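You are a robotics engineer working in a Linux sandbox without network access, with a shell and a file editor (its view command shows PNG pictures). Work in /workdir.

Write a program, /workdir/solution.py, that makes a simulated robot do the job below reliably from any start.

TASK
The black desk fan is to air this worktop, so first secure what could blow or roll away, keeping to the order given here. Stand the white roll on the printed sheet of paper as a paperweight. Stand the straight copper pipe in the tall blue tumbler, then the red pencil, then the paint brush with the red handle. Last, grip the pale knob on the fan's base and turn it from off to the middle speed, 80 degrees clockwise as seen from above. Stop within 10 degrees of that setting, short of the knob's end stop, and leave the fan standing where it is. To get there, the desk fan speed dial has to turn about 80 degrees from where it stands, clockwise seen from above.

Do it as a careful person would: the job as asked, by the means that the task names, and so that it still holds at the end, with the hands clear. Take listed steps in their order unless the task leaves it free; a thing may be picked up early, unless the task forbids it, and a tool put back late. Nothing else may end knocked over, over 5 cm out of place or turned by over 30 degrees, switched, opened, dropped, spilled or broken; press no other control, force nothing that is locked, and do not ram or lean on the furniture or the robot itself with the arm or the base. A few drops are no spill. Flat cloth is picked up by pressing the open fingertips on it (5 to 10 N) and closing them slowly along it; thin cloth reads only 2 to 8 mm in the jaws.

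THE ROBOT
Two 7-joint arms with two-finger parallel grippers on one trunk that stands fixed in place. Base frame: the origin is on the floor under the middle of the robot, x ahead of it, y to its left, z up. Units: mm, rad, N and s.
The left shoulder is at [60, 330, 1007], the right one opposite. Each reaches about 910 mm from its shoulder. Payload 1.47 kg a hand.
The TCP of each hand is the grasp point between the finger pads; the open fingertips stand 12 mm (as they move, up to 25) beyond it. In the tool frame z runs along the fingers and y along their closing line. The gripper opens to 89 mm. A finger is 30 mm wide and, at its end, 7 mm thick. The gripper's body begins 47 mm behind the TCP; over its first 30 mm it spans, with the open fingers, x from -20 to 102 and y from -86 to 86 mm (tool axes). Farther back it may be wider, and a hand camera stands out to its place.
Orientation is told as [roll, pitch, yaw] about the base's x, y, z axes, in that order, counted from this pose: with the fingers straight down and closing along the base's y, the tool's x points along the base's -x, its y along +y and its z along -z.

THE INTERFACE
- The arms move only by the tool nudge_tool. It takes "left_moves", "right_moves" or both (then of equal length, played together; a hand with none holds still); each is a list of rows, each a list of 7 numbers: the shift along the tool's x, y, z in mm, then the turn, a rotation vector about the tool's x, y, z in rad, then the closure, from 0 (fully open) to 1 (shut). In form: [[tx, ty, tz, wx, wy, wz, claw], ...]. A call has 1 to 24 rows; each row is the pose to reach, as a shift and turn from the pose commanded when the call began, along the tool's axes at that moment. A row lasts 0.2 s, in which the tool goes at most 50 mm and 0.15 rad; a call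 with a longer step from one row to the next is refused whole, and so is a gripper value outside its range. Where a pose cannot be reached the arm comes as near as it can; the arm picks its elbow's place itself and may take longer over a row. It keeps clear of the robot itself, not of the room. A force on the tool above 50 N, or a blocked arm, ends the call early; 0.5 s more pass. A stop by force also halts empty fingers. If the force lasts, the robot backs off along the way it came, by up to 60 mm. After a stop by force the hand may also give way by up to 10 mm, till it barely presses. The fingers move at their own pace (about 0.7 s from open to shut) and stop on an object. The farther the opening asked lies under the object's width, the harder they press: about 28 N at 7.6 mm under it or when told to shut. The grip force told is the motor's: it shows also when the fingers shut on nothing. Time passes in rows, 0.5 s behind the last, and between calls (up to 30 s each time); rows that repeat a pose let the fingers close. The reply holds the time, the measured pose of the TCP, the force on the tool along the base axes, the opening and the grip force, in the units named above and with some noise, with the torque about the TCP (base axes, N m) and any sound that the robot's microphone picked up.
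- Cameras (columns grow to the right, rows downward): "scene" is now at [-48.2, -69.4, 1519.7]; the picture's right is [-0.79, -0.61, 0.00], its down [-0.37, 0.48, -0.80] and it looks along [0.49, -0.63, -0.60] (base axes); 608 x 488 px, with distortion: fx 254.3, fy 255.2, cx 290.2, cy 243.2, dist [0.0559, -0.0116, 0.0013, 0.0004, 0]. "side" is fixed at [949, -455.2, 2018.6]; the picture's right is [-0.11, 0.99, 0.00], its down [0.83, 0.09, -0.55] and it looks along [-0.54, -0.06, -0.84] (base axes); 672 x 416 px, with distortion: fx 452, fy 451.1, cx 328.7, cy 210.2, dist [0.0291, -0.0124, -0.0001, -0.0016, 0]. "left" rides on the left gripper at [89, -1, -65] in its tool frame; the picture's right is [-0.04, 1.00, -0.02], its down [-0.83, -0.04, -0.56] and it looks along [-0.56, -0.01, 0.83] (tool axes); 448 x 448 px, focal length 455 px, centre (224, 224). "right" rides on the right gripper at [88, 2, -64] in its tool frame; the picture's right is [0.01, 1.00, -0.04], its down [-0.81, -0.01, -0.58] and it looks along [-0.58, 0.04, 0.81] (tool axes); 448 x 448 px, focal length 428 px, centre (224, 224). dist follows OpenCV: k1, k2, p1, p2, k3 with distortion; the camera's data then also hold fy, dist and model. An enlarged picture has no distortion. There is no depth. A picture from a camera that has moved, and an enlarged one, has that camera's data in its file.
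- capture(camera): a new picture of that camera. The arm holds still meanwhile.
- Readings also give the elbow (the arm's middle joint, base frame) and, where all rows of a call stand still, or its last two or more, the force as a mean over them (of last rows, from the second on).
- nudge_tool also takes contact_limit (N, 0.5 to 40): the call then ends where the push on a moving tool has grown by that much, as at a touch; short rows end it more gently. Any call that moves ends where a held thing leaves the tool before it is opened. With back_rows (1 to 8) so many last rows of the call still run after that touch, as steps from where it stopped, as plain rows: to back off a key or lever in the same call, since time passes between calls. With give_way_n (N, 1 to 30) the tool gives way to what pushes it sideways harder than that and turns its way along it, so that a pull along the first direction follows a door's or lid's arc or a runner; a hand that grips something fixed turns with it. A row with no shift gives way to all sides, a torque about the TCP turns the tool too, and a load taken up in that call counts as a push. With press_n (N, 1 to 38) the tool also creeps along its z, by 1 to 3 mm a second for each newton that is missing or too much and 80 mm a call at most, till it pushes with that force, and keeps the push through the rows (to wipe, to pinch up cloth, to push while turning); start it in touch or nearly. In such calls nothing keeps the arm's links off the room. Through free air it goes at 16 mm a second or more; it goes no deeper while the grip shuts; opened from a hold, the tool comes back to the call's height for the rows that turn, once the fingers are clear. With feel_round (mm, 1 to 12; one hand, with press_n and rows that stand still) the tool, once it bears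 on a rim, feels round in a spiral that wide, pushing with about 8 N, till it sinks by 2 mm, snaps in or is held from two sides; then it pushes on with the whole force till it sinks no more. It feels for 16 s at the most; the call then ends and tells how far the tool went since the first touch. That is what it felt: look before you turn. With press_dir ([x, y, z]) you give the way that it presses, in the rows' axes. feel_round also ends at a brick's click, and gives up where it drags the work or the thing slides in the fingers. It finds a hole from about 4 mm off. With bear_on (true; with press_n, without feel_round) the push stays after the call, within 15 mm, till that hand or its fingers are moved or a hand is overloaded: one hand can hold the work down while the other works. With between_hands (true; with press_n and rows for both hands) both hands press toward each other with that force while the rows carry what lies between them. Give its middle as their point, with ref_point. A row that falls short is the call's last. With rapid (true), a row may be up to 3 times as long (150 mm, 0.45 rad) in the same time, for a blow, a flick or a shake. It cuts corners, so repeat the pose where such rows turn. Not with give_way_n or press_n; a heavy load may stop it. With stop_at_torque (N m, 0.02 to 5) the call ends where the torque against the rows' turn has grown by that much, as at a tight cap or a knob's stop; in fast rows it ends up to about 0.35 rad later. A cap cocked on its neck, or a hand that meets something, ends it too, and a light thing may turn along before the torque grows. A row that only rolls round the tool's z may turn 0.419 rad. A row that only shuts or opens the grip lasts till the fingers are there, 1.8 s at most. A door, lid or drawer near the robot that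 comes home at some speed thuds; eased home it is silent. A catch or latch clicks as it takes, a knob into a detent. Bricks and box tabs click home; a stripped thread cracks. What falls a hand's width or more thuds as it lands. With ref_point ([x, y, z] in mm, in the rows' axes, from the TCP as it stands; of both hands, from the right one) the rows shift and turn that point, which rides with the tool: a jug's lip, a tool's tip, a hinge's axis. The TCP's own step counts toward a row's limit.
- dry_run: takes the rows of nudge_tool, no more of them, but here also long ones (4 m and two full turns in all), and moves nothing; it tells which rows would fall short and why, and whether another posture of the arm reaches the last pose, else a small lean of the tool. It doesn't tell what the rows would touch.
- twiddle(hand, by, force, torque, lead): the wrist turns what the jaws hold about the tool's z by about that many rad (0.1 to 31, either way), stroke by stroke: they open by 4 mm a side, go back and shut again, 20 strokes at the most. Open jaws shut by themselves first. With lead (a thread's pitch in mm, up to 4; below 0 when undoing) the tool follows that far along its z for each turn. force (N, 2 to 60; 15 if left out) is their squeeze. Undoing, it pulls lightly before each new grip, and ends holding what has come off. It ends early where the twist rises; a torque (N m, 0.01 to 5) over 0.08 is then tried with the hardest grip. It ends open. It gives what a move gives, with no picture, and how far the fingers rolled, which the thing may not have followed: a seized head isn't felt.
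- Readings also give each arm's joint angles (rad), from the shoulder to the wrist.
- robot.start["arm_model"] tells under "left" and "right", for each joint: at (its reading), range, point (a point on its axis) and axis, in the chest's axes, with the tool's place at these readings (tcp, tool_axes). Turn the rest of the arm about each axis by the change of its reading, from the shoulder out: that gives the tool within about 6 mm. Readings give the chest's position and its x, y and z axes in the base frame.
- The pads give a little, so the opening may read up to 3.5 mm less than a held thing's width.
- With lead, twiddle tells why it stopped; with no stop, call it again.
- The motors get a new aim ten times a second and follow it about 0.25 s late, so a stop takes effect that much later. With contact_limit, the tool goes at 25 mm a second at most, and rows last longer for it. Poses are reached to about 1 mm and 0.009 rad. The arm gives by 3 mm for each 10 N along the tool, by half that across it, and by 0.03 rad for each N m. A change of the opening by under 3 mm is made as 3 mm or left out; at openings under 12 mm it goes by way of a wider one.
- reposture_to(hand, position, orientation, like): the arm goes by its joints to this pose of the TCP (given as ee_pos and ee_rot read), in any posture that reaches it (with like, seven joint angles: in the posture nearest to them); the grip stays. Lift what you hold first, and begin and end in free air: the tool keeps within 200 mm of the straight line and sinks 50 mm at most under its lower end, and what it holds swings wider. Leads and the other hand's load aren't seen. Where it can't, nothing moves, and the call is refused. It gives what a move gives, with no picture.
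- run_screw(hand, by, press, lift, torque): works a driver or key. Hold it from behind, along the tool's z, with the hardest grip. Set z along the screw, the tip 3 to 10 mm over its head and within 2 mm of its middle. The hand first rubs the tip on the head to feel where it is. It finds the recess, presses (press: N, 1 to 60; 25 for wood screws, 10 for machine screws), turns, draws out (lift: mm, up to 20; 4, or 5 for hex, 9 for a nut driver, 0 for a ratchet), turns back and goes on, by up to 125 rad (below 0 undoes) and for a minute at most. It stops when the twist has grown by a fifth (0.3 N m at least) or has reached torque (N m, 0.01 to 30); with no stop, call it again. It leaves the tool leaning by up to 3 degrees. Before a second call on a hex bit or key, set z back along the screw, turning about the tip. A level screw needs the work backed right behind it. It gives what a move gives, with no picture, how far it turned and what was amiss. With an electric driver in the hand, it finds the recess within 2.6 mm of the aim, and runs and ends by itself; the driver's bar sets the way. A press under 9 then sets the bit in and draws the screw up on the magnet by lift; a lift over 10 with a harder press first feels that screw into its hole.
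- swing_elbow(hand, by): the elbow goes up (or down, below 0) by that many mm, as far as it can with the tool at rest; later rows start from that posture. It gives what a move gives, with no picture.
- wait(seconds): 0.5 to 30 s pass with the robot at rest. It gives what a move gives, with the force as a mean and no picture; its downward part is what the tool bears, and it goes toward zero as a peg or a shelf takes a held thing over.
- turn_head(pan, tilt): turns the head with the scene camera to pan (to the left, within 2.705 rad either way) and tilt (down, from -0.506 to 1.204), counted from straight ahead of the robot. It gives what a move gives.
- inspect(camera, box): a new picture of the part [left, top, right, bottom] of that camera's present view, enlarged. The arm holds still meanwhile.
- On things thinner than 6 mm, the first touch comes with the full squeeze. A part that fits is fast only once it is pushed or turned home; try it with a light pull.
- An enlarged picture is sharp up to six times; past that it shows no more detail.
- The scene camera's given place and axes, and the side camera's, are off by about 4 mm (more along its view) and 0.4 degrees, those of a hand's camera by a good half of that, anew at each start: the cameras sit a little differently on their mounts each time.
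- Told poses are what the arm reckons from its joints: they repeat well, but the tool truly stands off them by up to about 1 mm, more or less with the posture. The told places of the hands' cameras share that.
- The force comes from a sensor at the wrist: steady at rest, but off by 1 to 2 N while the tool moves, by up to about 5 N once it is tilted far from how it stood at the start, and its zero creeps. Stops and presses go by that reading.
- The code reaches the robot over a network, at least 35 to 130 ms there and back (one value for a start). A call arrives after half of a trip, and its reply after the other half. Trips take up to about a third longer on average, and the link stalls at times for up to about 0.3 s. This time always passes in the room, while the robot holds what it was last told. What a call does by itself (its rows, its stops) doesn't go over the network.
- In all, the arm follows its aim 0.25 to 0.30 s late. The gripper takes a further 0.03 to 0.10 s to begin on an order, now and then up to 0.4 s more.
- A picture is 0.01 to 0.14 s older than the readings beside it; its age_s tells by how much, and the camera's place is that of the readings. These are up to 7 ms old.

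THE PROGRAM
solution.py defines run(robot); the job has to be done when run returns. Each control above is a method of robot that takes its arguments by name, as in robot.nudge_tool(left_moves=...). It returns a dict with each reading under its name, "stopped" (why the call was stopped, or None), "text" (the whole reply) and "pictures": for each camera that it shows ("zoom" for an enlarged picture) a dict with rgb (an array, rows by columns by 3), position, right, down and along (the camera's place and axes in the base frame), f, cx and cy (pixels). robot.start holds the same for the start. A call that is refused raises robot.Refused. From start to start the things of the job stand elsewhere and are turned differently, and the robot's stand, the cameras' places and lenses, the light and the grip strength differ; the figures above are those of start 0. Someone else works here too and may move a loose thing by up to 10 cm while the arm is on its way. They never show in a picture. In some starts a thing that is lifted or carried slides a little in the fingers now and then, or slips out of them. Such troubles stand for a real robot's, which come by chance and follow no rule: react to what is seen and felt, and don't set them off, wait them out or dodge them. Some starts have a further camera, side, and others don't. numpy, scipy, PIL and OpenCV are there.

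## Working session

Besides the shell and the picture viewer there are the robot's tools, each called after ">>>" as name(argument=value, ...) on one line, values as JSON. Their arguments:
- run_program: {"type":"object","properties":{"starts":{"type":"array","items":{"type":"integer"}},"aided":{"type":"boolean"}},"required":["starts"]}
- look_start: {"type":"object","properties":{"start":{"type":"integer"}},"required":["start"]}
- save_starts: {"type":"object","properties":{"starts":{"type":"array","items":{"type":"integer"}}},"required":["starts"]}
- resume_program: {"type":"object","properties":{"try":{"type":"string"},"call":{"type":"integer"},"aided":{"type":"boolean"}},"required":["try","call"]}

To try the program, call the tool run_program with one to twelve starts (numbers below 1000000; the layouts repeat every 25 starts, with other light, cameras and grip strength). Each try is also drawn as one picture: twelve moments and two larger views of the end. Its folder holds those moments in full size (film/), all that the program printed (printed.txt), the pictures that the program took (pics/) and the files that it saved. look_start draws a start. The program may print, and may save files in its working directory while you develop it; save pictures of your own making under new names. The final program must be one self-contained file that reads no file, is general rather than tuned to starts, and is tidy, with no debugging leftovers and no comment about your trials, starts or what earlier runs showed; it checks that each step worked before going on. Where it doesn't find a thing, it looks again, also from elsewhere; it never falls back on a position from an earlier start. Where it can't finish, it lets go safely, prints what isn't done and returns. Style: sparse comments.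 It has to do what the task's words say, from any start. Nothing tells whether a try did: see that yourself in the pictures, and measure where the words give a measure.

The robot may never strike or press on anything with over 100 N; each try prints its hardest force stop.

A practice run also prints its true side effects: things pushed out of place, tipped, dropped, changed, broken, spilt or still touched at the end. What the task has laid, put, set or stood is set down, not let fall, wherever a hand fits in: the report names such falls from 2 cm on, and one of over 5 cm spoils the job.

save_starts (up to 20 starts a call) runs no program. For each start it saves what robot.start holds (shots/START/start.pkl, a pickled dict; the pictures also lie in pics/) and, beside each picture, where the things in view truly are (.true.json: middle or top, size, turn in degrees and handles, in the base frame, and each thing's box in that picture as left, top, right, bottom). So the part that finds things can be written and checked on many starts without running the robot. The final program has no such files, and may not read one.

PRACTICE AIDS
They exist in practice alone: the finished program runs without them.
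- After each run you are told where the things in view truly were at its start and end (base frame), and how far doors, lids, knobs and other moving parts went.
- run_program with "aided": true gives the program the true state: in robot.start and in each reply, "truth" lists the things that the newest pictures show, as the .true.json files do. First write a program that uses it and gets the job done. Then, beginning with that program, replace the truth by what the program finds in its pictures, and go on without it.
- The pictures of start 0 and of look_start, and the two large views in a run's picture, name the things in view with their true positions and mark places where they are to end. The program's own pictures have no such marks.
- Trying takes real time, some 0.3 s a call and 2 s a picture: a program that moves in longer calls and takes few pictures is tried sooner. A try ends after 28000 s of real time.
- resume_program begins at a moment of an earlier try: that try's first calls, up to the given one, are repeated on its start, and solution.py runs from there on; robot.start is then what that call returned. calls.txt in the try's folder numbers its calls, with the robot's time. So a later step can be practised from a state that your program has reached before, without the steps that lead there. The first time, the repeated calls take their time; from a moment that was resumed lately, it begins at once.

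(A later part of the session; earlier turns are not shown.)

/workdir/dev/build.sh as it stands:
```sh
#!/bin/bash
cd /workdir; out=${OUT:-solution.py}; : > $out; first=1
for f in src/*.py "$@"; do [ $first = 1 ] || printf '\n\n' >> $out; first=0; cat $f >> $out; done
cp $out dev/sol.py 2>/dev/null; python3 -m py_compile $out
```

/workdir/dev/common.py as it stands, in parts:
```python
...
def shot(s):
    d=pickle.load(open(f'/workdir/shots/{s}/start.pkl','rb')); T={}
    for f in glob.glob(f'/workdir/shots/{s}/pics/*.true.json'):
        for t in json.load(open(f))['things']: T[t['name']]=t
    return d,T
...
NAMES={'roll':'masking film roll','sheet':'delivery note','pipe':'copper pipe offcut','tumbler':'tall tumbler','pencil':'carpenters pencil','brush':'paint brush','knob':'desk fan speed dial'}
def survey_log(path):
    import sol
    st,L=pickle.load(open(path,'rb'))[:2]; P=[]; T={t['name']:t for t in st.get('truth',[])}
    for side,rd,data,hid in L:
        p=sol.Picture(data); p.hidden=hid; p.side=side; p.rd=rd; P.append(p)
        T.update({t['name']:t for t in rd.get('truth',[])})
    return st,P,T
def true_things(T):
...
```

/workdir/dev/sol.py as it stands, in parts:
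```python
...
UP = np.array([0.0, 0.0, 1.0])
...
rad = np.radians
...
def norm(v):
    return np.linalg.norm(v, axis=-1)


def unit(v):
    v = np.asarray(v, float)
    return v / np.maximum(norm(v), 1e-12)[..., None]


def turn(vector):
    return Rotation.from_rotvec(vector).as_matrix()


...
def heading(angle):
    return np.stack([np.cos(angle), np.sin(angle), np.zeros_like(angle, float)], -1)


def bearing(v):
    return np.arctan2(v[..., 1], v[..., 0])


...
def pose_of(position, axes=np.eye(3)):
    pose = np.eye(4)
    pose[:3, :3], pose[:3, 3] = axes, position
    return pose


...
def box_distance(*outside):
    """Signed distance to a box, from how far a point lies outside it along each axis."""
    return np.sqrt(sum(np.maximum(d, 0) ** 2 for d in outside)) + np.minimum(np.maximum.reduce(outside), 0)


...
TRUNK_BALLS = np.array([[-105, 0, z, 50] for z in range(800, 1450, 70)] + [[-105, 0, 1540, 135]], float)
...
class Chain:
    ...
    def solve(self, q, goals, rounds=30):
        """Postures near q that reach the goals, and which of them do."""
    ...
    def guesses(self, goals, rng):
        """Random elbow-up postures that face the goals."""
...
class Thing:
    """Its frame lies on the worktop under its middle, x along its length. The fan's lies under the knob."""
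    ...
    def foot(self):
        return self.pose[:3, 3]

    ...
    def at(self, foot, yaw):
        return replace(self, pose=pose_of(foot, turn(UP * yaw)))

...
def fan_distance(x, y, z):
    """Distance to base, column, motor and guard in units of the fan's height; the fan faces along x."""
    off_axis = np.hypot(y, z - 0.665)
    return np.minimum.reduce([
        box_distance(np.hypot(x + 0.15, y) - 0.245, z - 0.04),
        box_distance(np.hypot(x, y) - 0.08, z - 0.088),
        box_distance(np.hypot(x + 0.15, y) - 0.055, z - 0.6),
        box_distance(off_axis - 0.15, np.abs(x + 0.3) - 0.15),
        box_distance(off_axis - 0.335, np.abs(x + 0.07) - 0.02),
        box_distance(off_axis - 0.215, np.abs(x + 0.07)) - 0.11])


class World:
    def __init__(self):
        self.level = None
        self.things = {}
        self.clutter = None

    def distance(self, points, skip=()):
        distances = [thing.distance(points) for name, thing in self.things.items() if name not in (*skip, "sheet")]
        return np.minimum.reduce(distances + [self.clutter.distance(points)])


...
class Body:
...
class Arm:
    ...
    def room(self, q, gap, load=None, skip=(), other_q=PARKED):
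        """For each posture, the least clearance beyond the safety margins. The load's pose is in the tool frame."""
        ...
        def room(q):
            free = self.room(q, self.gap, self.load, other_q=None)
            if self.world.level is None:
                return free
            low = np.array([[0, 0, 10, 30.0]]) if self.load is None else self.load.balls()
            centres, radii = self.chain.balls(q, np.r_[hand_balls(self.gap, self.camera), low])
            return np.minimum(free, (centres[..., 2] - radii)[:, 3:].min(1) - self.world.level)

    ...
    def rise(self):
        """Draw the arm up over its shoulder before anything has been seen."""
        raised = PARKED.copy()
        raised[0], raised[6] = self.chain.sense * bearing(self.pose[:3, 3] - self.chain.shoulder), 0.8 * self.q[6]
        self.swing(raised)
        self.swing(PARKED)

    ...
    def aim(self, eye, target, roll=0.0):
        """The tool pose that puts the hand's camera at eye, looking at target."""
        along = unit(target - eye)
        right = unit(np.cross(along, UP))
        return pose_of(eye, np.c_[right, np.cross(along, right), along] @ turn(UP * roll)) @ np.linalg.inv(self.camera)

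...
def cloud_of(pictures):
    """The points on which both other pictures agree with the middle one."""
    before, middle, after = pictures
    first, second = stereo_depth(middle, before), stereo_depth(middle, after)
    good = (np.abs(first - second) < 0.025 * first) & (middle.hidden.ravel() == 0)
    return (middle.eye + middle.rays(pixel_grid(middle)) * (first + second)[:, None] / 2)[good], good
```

View /workdir/pics/m.png

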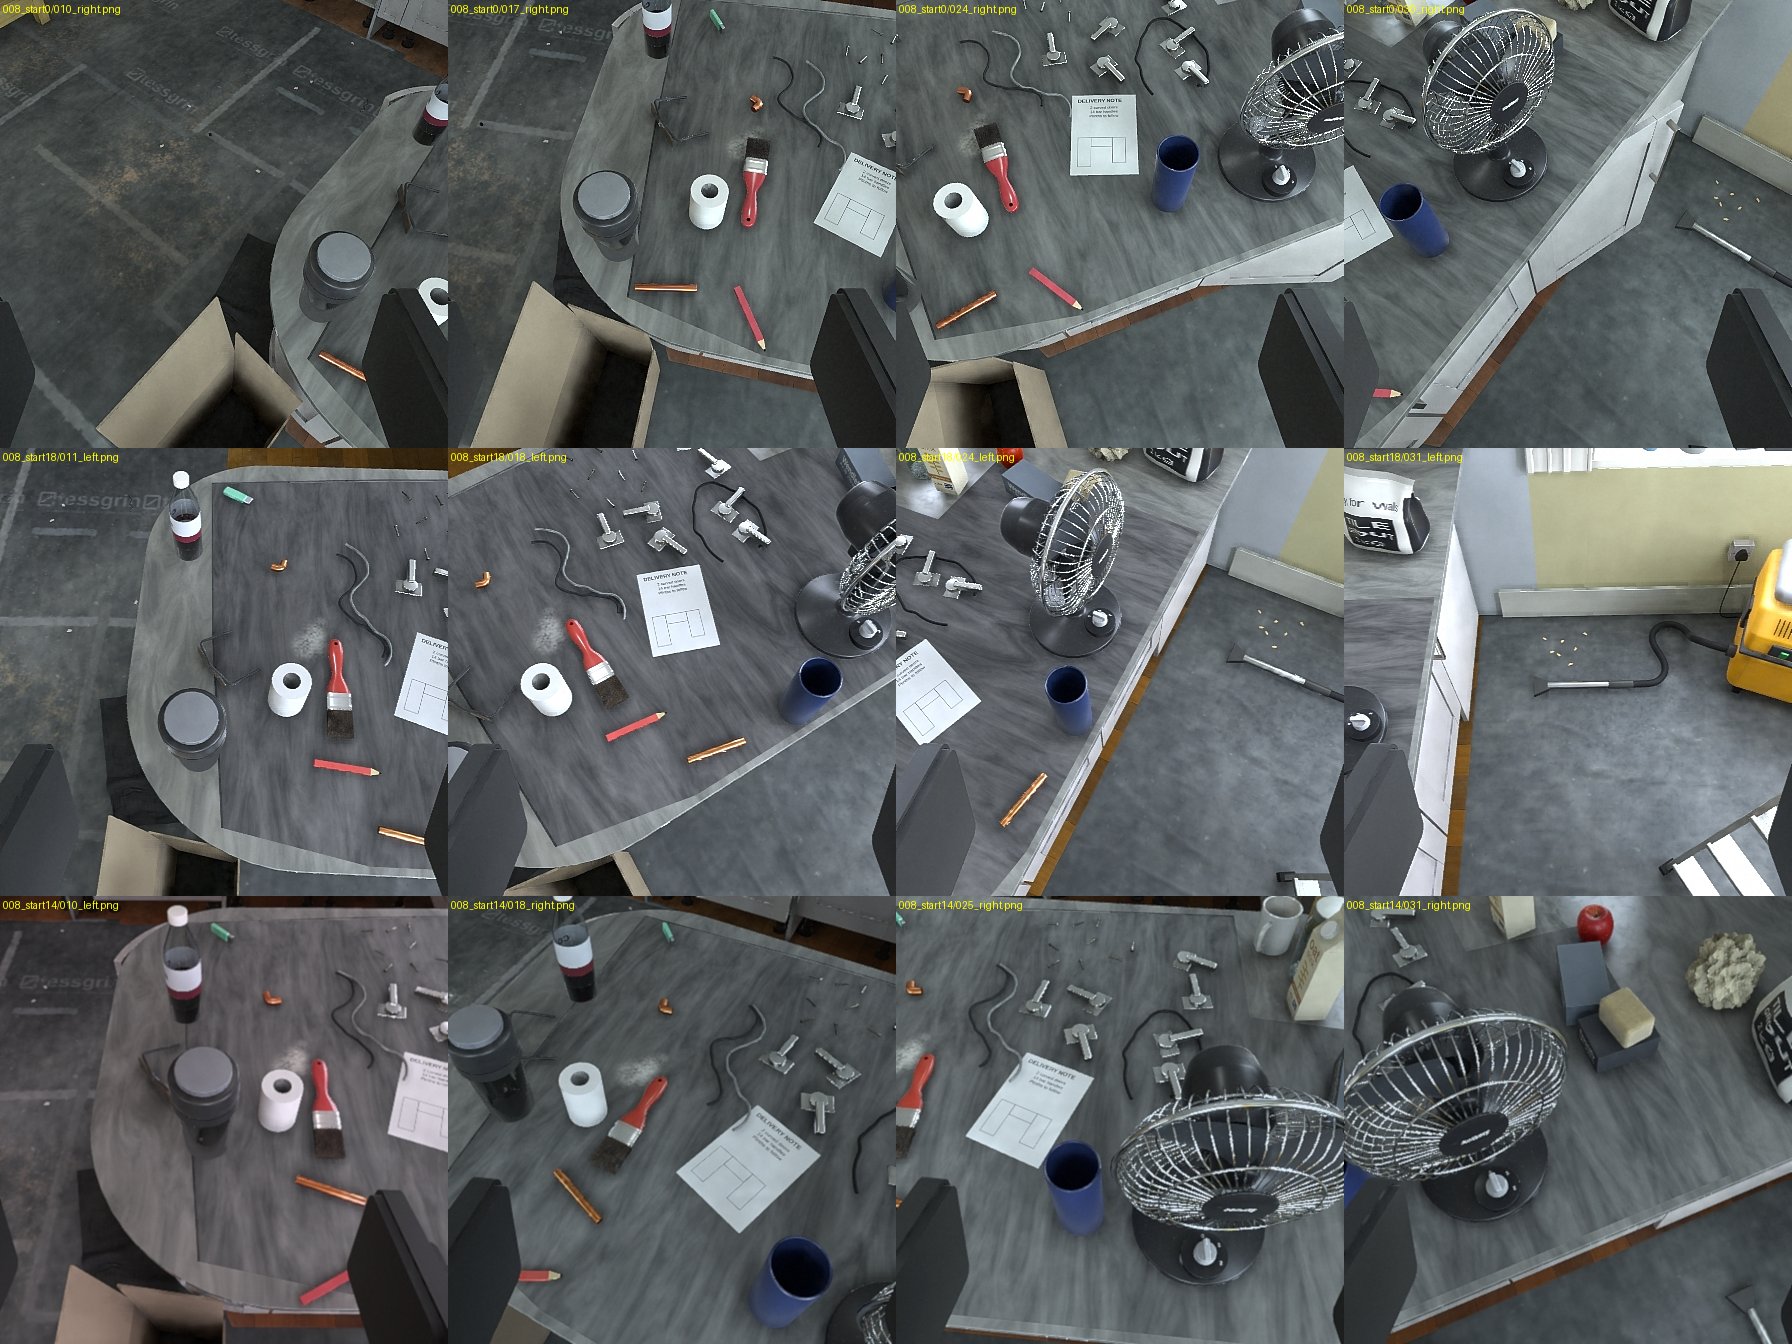

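```bash
cd /workdir && cat > dev/t3.py <<'EOF'
from fake import *
for s in SHOTS[:25]:
    d,T=shot(s)
    pan=d['head pan, tilt'][0]
    out=[]
    for k,n in NAMES.items():
        if n in T:
            c=np.array(T[n]['centre']); out.append(f"{k}({c[0]:.0f},{c[1]:.0f})")
    print(s,round(np.degrees(pan)),' '.join(out))
EOF
cd dev && python3 t3.py
```

```text
0 -52 roll(611,-704) sheet(476,-1012) pipe(508,-554) tumbler(284,-940) pencil(385,-666) brush(629,-831) knob(102,-1070)
1 33 roll(593,777) sheet(783,496) pipe(311,577) tumbler(563,253) pencil(450,435) brush(609,646) knob(811,71)
2 40 roll(423,774) sheet(734,540) pipe(477,468) tumbler(300,536) pencil(573,563) brush(534,752) knob(769,140)
3 -3 roll(827,254) sheet(808,-92) pipe(570,186) tumbler(537,96) pencil(488,-63) brush(780,118) knob(567,-385)
4 -27 roll(871,-252) sheet(875,-578) pipe(652,-345) tumbler(674,-633) pencil(601,-456) brush(890,-358) knob(602,-852)
5 41 roll(710,886) sheet(766,554) pipe(535,650) tumbler(543,513) pencil(442,690) brush(728,763) knob(563,217)
6 -65 roll(692,-635) sheet(447,-887) pipe(396,-577) tumbler(260,-686) pencil(428,-453) brush(603,-694) knob(95,-872)
7 45 roll(745,867) sheet(768,580) pipe(459,867) tumbler(464,697) pencil(526,577) brush(740,784) knob(544,266)
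8 43 roll(768,848) sheet(778,519) pipe(674,634) tumbler(540,832) pencil(477,877) brush(740,739) knob(539,193)
9 27 roll(677,874) sheet(743,532) pipe(531,691) tumbler(432,645) pencil(490,776) brush(699,751) knob(527,199)
10 34 roll(507,798) sheet(713,507) pipe(285,579) tumbler(440,396) pencil(284,446) brush(546,669) knob(701,107)
11 13 roll(814,394) sheet(807,38) pipe(512,296) tumbler(489,6) pencil(484,100) brush(813,277) knob(574,-238)
12 41 roll(673,822) sheet(742,478) pipe(522,657) tumbler(536,536) pencil(445,558) brush(772,711) knob(552,138)
13 -55 roll(753,-810) sheet(387,-833) pipe(703,-666) tumbler(427,-666) pencil(616,-629) brush(638,-901) knob(76,-578)
14 -11 roll(810,182) sheet(827,-141) pipe(644,107) tumbler(615,-250) pencil(490,124) brush(820,87) knob(545,-444)
15 -45 roll(820,-562) sheet(545,-804) pipe(619,-292) tumbler(490,-507) pencil(403,-562) brush(645,-614) knob(176,-800)
16 38 roll(401,848) sheet(631,554) pipe(364,461) tumbler(528,309) pencil(285,379) brush(463,766) knob(642,178)
17 38 roll(546,822) sheet(739,513) pipe(402,548) tumbler(444,445) pencil(561,374) brush(569,672) knob(740,98)
18 50 roll(155,915) sheet(459,956) pipe(362,667) tumbler(534,656) pencil(262,785) brush(256,940) knob(736,702)
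19 -13 roll(819,207) sheet(789,-135) pipe(578,63) tumbler(621,-21) pencil(459,-76) brush(779,106) knob(548,-467)
20 29 roll(548,810) sheet(756,493) pipe(243,563) tumbler(578,237) pencil(401,364) brush(505,666) knob(757,64)
21 30 roll(560,845) sheet(727,516) pipe(237,602) tumbler(512,240) pencil(367,448) brush(492,625) knob(793,72)
22 -66 roll(701,-878) sheet(422,-1048) pipe(303,-845) tumbler(162,-881) pencil(420,-577) brush(545,-861) knob(11,-1135)
23 2 roll(844,366) sheet(810,21) pipe(685,170) tumbler(529,50) pencil(545,254) brush(777,251) knob(586,-259)
24 -7 roll(772,350) sheet(801,2) pipe(651,350) tumbler(496,116) pencil(482,216) brush(738,207) knob(554,-274)
```

```bash
cd /workdir && cat > dev/t3.py <<'EOF'
from fake import *
for s in (13,22,5,8):
    d,T=shot(s)
    r=Fake(d); body=Body(r,World())
    for a in body.arms: a.rise()
    pan=d['head pan, tilt'][0]
    for a in (30,10,-10,-30):
        target = TRUNK_BALLS[0, :3] * [1, 1, 0] + 880 * heading(pan+rad(a)) + 1060 * UP
        arm = min(body.arms, key=lambda arm: norm(target - arm.chain.shoulder))
        away = (target - arm.chain.shoulder) * [1, 1, 0]
        print(s,a,arm.side,round(norm(away)))
        for h in (690,655,620,585):
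            row=[]
            for reach in (130,170,210,250,290,330,370):
                g=arm.aim(arm.chain.shoulder+reach*unit(away)+h*UP,target)
                q,ok=arm.chain.solve(arm.chain.guesses(np.repeat(g[None],60,0),arm.rng),g)
                row.append('  -  ' if not ok.any() else '%5.0f'%arm.room(q[ok],89).max())
            print('    ',h,*row)
EOF
cd dev && python3 t3.py
```

```text
13 30 right 633
     690   107   107   110   111   127   -     -  
     655    88    91    94    87    92    92    91
     620    77    61    60    59    58    57    56
     585    64    50    26    24    23    22    21
13 10 right 542
     690   101   117   118   -     -     -     -  
     655    79    93    84    91    91   -     -  
     620    67    66    57    57    56    56    57
     585    65    53    30    22    21    21    22
13 -10 right 511
     690    81   -     -     -     -     -     -  
     655    70    92    88    91    92   -     -  
     620    65    70    54    56    56    57    58
     585    52    29    35    21    21    22    23
13 -30 right 554
     690    79   104   124   -     -     -     -  
     655    66    88    72    92    91    91   -  
     620    57    63    58    57    56    56    57
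     585    64    52    29    22    21    21    22
22 30 right 578
     690   111   117   -     -     -     -     -  
     655    95    93    77    92    93   -     -  
     620    78    66    57    57    57    58    59
     585    63    53    30    22    22    23    24
22 10 right 516
     690   -     -     -     -     -     -     -  
     655    87    92    92    93   -     -     -  
     620    70    75    57    58    58    60   -  
     585    67    61    39    22    23    24    26
22 -10 right 526
     690   -     -     -     -     -     -     -  
     655    64    92    92    93   -     -     -  
     620    56    73    57    58    58    59   -  
     585    50    34    38    22    23    24    26
22 -30 right 603
     690    79    92   115   -     -     -     -  
     655    65    78    76    92    92    93   -  
     620    52    50    58    57    57    58    58
     585    42    52    29    23    22    22    23
5 30 left 517
     690   -     -     -     -     -     -     -  
     655    65    90    90    90   -     -     -  
     620    58    72    55    55    56    57   -  
     585    43    59    37    20    20    21    23
5 10 left 526
     690    88   -     -     -     -     -     -  
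     655    93    90    90    90   -     -     -  
     620    73    71    55    55    56    57   -  
     585    67    58    36    20    20    21    23
5 -10 left 602
     690   108   116   118   -     -     -     -  
     655    91    91    90    90    90    90   -  
     620    79    67    56    55    55    55    56
     585    61    54    31    21    20    20    20
5 -30 left 717
     690    75    87    97    88   116   121   -  
     655    85    94    93    79    80    90    90
     620    60    70    52    48    57    56    55
     585    75    45    35    23    22    21    20
8 30 left 520
     690    86   -     -     -     -     -     -  
     655    72    91    91    90    91   -     -  
     620    65    70    56    55    55    56    57
     585    51    56    34    21    20    21    22
8 10 left 521
     690    90   -     -     -     -     -     -  
     655    85    91    91    90    91   -     -  
     620    71    70    56    55    55    56    57
     585    58    56    34    21    20    21    22
8 -10 left 591
     690   115   115   111   -     -     -     -  
     655    88    93    92    88    90    90   -  
     620    71    63    57    56    56    55    55
     585    68    44    27    22    21    20    20
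8 -30 left 704
     690   110    86   106    84   117   124   -  
     655    80    78    84    63    81    92    91
     620    77    65    40    49    58    57    56
     585    72    43    27    26    24    23    22
```

```bash
cd /workdir && python3 - <<'EOF'
import re
p='src/c_world.py'; s=open(p).read()
s=s.replace("""        box_distance(np.hypot(x + 0.15, y) - 0.245, z - 0.04),
        box_distance(np.hypot(x, y) - 0.08, z - 0.088),""","""        box_distance(np.hypot(x + 0.16, y) - 0.26, z - 0.04),
        box_distance(np.hypot(x, y) - 0.088, z - 0.088),""")
i=s.index("class World:")
s=s[:i]+'''class Worktop:
    """A grid over the worktop: where it is bare, and how far it is to what else stands there."""
    CELL = 10.0

    def __init__(self, level, plain, raised):
        self.origin = np.r_[plain[:, :2].min(0) - 200, level]
        shape = tuple(self.cells(plain).max(0)[:2].astype(int) + 20)
        seen, heights = np.zeros(shape, bool), np.zeros(shape)
        seen[tuple(np.round(self.cells(plain)[:, :2]).astype(int).T)] = True
        cells = np.round(self.cells(raised)).astype(int)
        cells = cells[((cells[:, :2] >= 0) & (cells[:, :2] < shape)).all(1)]
        np.maximum.at(heights, tuple(cells[:, :2].T), cells[:, 2] + 1)
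        heights[0, 0] = 1
        self.free = ndimage.distance_transform_edt(np.arange(60) >= heights[..., None]) * self.CELL - self.CELL / 2
        self.bare = ndimage.distance_transform_edt(ndimage.binary_closing(seen) & (heights == 0)) * self.CELL

    def cells(self, points):
        return (points - self.origin) / self.CELL

    def distance(self, points):
        return ndimage.map_coordinates(self.free, np.moveaxis(self.cells(points), -1, 0), order=1, mode="nearest")

    def bare_radius(self, points):
        return ndimage.map_coordinates(self.bare, np.moveaxis(self.cells(points), -1, 0)[:2], order=1)


class World:
    def __init__(self):
        self.level = None
        self.things = {}
        self.worktop = None

    def distance(self, points, skip=()):
        distances = [thing.distance(points) for name, thing in self.things.items() if name not in (*skip, "sheet")]
        return np.minimum.reduce(distances + [self.worktop.distance(points)])

    def spare(self, points, skip=()):
        """How much bare worktop there is round each point."""
        distances = [thing.distance(points) for name, thing in self.things.items() if name not in skip]
        return np.minimum.reduce(distances + [self.worktop.bare_radius(points)])

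    def spots(self, radius, skip=()):
        cells = np.argwhere(self.worktop.bare > radius) * Worktop.CELL
        points = np.c_[cells + self.worktop.origin[:2], np.full(len(cells), self.level)]
        return points[self.spare(points, skip) > radius]
'''
open(p,'w').write(s)
EOF
cat > dev/t4.py <<'EOF'
from common import *
from sol import *
import matplotlib; matplotlib.use('Agg'); import matplotlib.pyplot as plt
EOF
python3 -c "import matplotlib; print(matplotlib.__version__)"; python3 -c "import cv2,scipy,numpy; print(cv2.__version__,scipy.__version__,numpy.__version__)"; cat runs/008_start0/printed.txt | head; head -20 runs/008_start0/calls.txt | cut -c1-200
```

```text
4.12.0 1.16.1 2.3.5
1 2.5 s reposture_to
2 6.1 s reposture_to
3 8.4 s reposture_to
4 11.4 s reposture_to
5 13.2 s reposture_to
6 13.3 s capture
7 14.4 s reposture_to
8 14.5 s capture
9 15.7 s reposture_to
10 15.8 s capture
11 17.2 s reposture_to
12 17.3 s capture
13 18.6 s reposture_to
14 18.7 s capture
15 19.9 s reposture_to
16 20.0 s capture
17 21.4 s reposture_to
18 21.5 s capture
19 22.9 s reposture_to
20 23.0 s captureTraceback (most recent call last):
  File "<string>", line 1, in <module>
    import matplotlib; print(matplotlib.__version__)
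    ^^^^^^^^^^^^^^^^^
ModuleNotFoundError: No module named 'matplotlib'
```

```bash
cd /workdir && cat > dev/t4.py <<'EOF'
from common import *
from sol import *
ims=[]
for s in (0,18,21,14):
    st,P,T=survey_log(f'/workdir/runs/008_start{s}/log.pkl'); z,th=true_things(T)
    C=[cloud_of(P[k:k+3]) for k in range(0,12,3)]
    pickle.dump(C,open(f'/tmp/cloud{s}.pkl','wb'))
    pts=np.concatenate([c[0] for c in C]); pts=pts[(pts[:,2]>z-20)&(norm(pts[:,:2])<1500)]
    c0=th['sheet'].foot[:2]
    ij=((pts[:,:2]-c0)/10+80).astype(int); ok=((ij>=0)&(ij<160)).all(1)
    H=np.full((160,160),-50.); np.maximum.at(H,tuple(ij[ok].T),pts[ok,2]-z)
    im=cv2.applyColorMap(np.clip(np.sqrt(np.maximum(H,0)/450)*255,0,255).astype(np.uint8),cv2.COLORMAP_TURBO); im[H<18]=90; im[H<-40]=0
    ims.append(cv2.resize(im[::-1,::-1],None,fx=4,fy=4,interpolation=0))
cv2.imwrite('/workdir/pics/m.png',np.r_[np.concatenate(ims[:2],1),np.concatenate(ims[2:],1)])
EOF
cd dev && ./build.sh && python3 t4.py
```

```text
(no output)
```

View /workdir/pics/m.png

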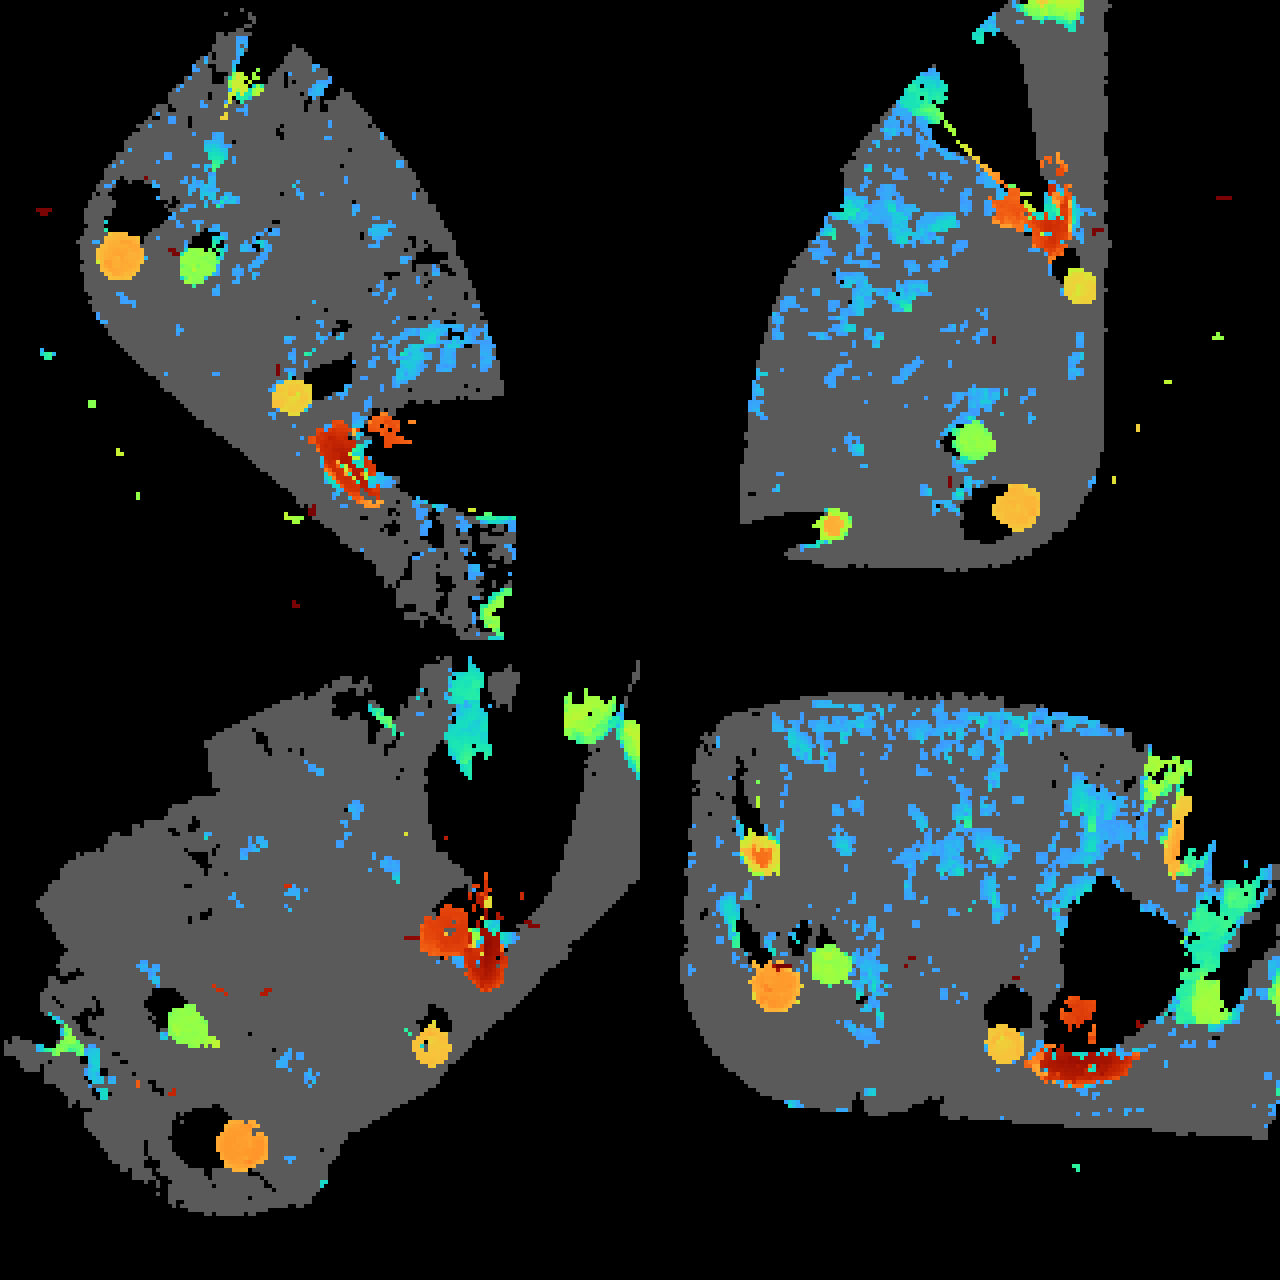

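```bash
cd /workdir/dev && python3 - <<'EOF'
from common import *
for s in (0,14):
    st,P,T=survey_log(f'/workdir/runs/008_start{s}/log.pkl')
    print([t['name'] for t in st['truth']])
    for n,t in T.items():
        if n not in NAMES.values() or 'dial' in n: print(t)
print(P[0].rd['text'][:1500])
print([k for k in P[0].rd])
EOF
```

```text
['masking film roll', 'delivery note', 'copper pipe offcut', 'tall tumbler', 'carpenters pencil', 'paint brush', 'desk fan speed dial']
{'name': 'desk fan speed dial', 'centre': [102.0, -1070.0, 922.0], 'handles': [[102.0, -1070.0, 921.0]], 'moves': 'turns', 'axis': [0.0, 0.0, -1.0], 'pivot': [102.0, -1070.0, 911.0], 'now': 0.0, 'shut_open': [0.0, 120.0]}
['masking film roll', 'delivery note', 'copper pipe offcut', 'tall tumbler', 'carpenters pencil', 'paint brush', 'desk fan speed dial', 'desk fan vanes']
{'name': 'desk fan speed dial', 'centre': [545.0, -444.0, 976.0], 'handles': [[545.0, -444.0, 975.0]], 'moves': 'turns', 'axis': [0.0, 0.0, -1.0], 'pivot': [545.0, -444.0, 964.0], 'now': 0.0, 'shut_open': [0.0, 120.0]}
{'name': 'desk fan vanes', 'centre': [575.0, -443.0, 1201.0], 'moves': 'turns', 'axis': [1.0, 0.03, 0.0], 'pivot': [602.0, -442.0, 1201.0], 'now': 0.0, 'shut_open': [0.0, 180.0]}
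taken
['stopped', 'text', 't', 'left_ee_pos', 'left_ee_rot', 'left_force', 'left_moment', 'left_finger_gap', 'left_grip_force', 'left_joint angles', 'left_elbow', 'right_ee_pos', 'right_ee_rot', 'right_force', 'right_moment', 'right_finger_gap', 'right_grip_force', 'right_joint angles', 'right_elbow', 'chest position', 'chest axes', 'head pan, tilt', 'truth', 'arm_model', 'taken']
```

```bash
cd /workdir && cat > dev/t5.py <<'EOF'
from common import *
from sol import *
def fit_fan(points, level):
    heights = points[:, 2] - level
    high = points[(heights > 320) & (heights < 480)]
    some = high[::len(high) // 300 + 1]
    crown = some[np.argmax((norm(some[:, None] - some) < 90).sum(1))]
    height = np.percentile(high[norm(high - crown) < 130, 2], 97) - level
    near = points[(norm((points - crown)[:, :2]) < 190) & (heights > 215)]
    near = np.unique(np.round(near / 10), axis=0) * 10

    def model(p):
        return Thing("fan", pose_of([*(p[:2] + 0.07 * p[3] * heading(p[2])[:2]), level], turn(UP * p[2])), np.full(3, p[3]))
    fits = [least_squares(lambda p: np.r_[model(p).distance(near) + 4], [*crown[:2], yaw, height], loss="cauchy", f_scale=8,
                          x_scale=[10, 10, 0.1, 10], max_nfev=25) for yaw in np.arange(8) * np.pi / 4]
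    print(sorted(round(f.cost) for f in fits),height)
    return model(min(fits, key=lambda fit: fit.cost).x)
for s in (0,18,21,14,27,8):
    st,P,T=survey_log(f'/workdir/runs/008_start{s}/log.pkl'); z,th=true_things(T)
    f=f'/tmp/cloud{s}.pkl'
    if not os.path.exists(f): pickle.dump([cloud_of(P[k:k+3]) for k in range(0,len(P),3)],open(f,'wb'))
    C=pickle.load(open(f,'rb'))
    pts=np.concatenate([c[0] for c in C]); pts=pts[(pts[:,2]>z-20)&(norm(pts[:,:2])<1400)]
    t=time.time(); fan=fit_fan(pts,z)
    v=T.get('desk fan vanes')
    print(s,(fan.foot-th['knob'].foot)[:2],np.degrees(fan.yaw),v and np.degrees(bearing(-np.array(v['axis']))),fan.size[2],th['tumbler'].size[2]/180*400,time.time()-t)
EOF
cd dev; python3 t5.py
```

```text
[12679, 12679, 12679, 25988, 28078, 28111, 28590, 28591] 389.379944724026
0 [-2.87  2.86] 125.56462019309687 None 389.2291142616101 391.1111111111111 0.30504465103149414
[12653, 12653, 12653, 21655, 22241, 24724, 29016, 29725] 353.0896543489505
18 [ 0.99 -2.34] -95.06822709934728 None 363.98642485338735 371.11111111111114 0.2966632843017578
[21665, 21665, 37553, 40307, 40671, 49069, 49069, 51570] 417.99368895415273
21 [ -7.02 -10.2 ] -97.59819487689968 None 417.882266162462 428.88888888888886 0.3433842658996582
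[14289, 14289, 14289, 27339, 29659, 29659, 29660, 31441] 410.8355902806411
14 [ 0.21 -4.44] -177.6057352969262 -178.28164199834455 411.5444201625095 413.33333333333337 0.34857177734375
[21972, 21972, 21972, 35520, 35527, 41463, 41530, 45435] 413.96320690696825
27 [ 1.62 -3.86] -140.73616129665427 None 415.763292645473 422.22222222222223 0.3450641632080078
[12680, 12680, 12680, 25712, 25800, 29542, 29743, 29744] 395.31770044602786
8 [-1.32  0.08] -160.11677999542835 -157.77496954888645 395.6212481722158 400.0 0.25087785720825195
```

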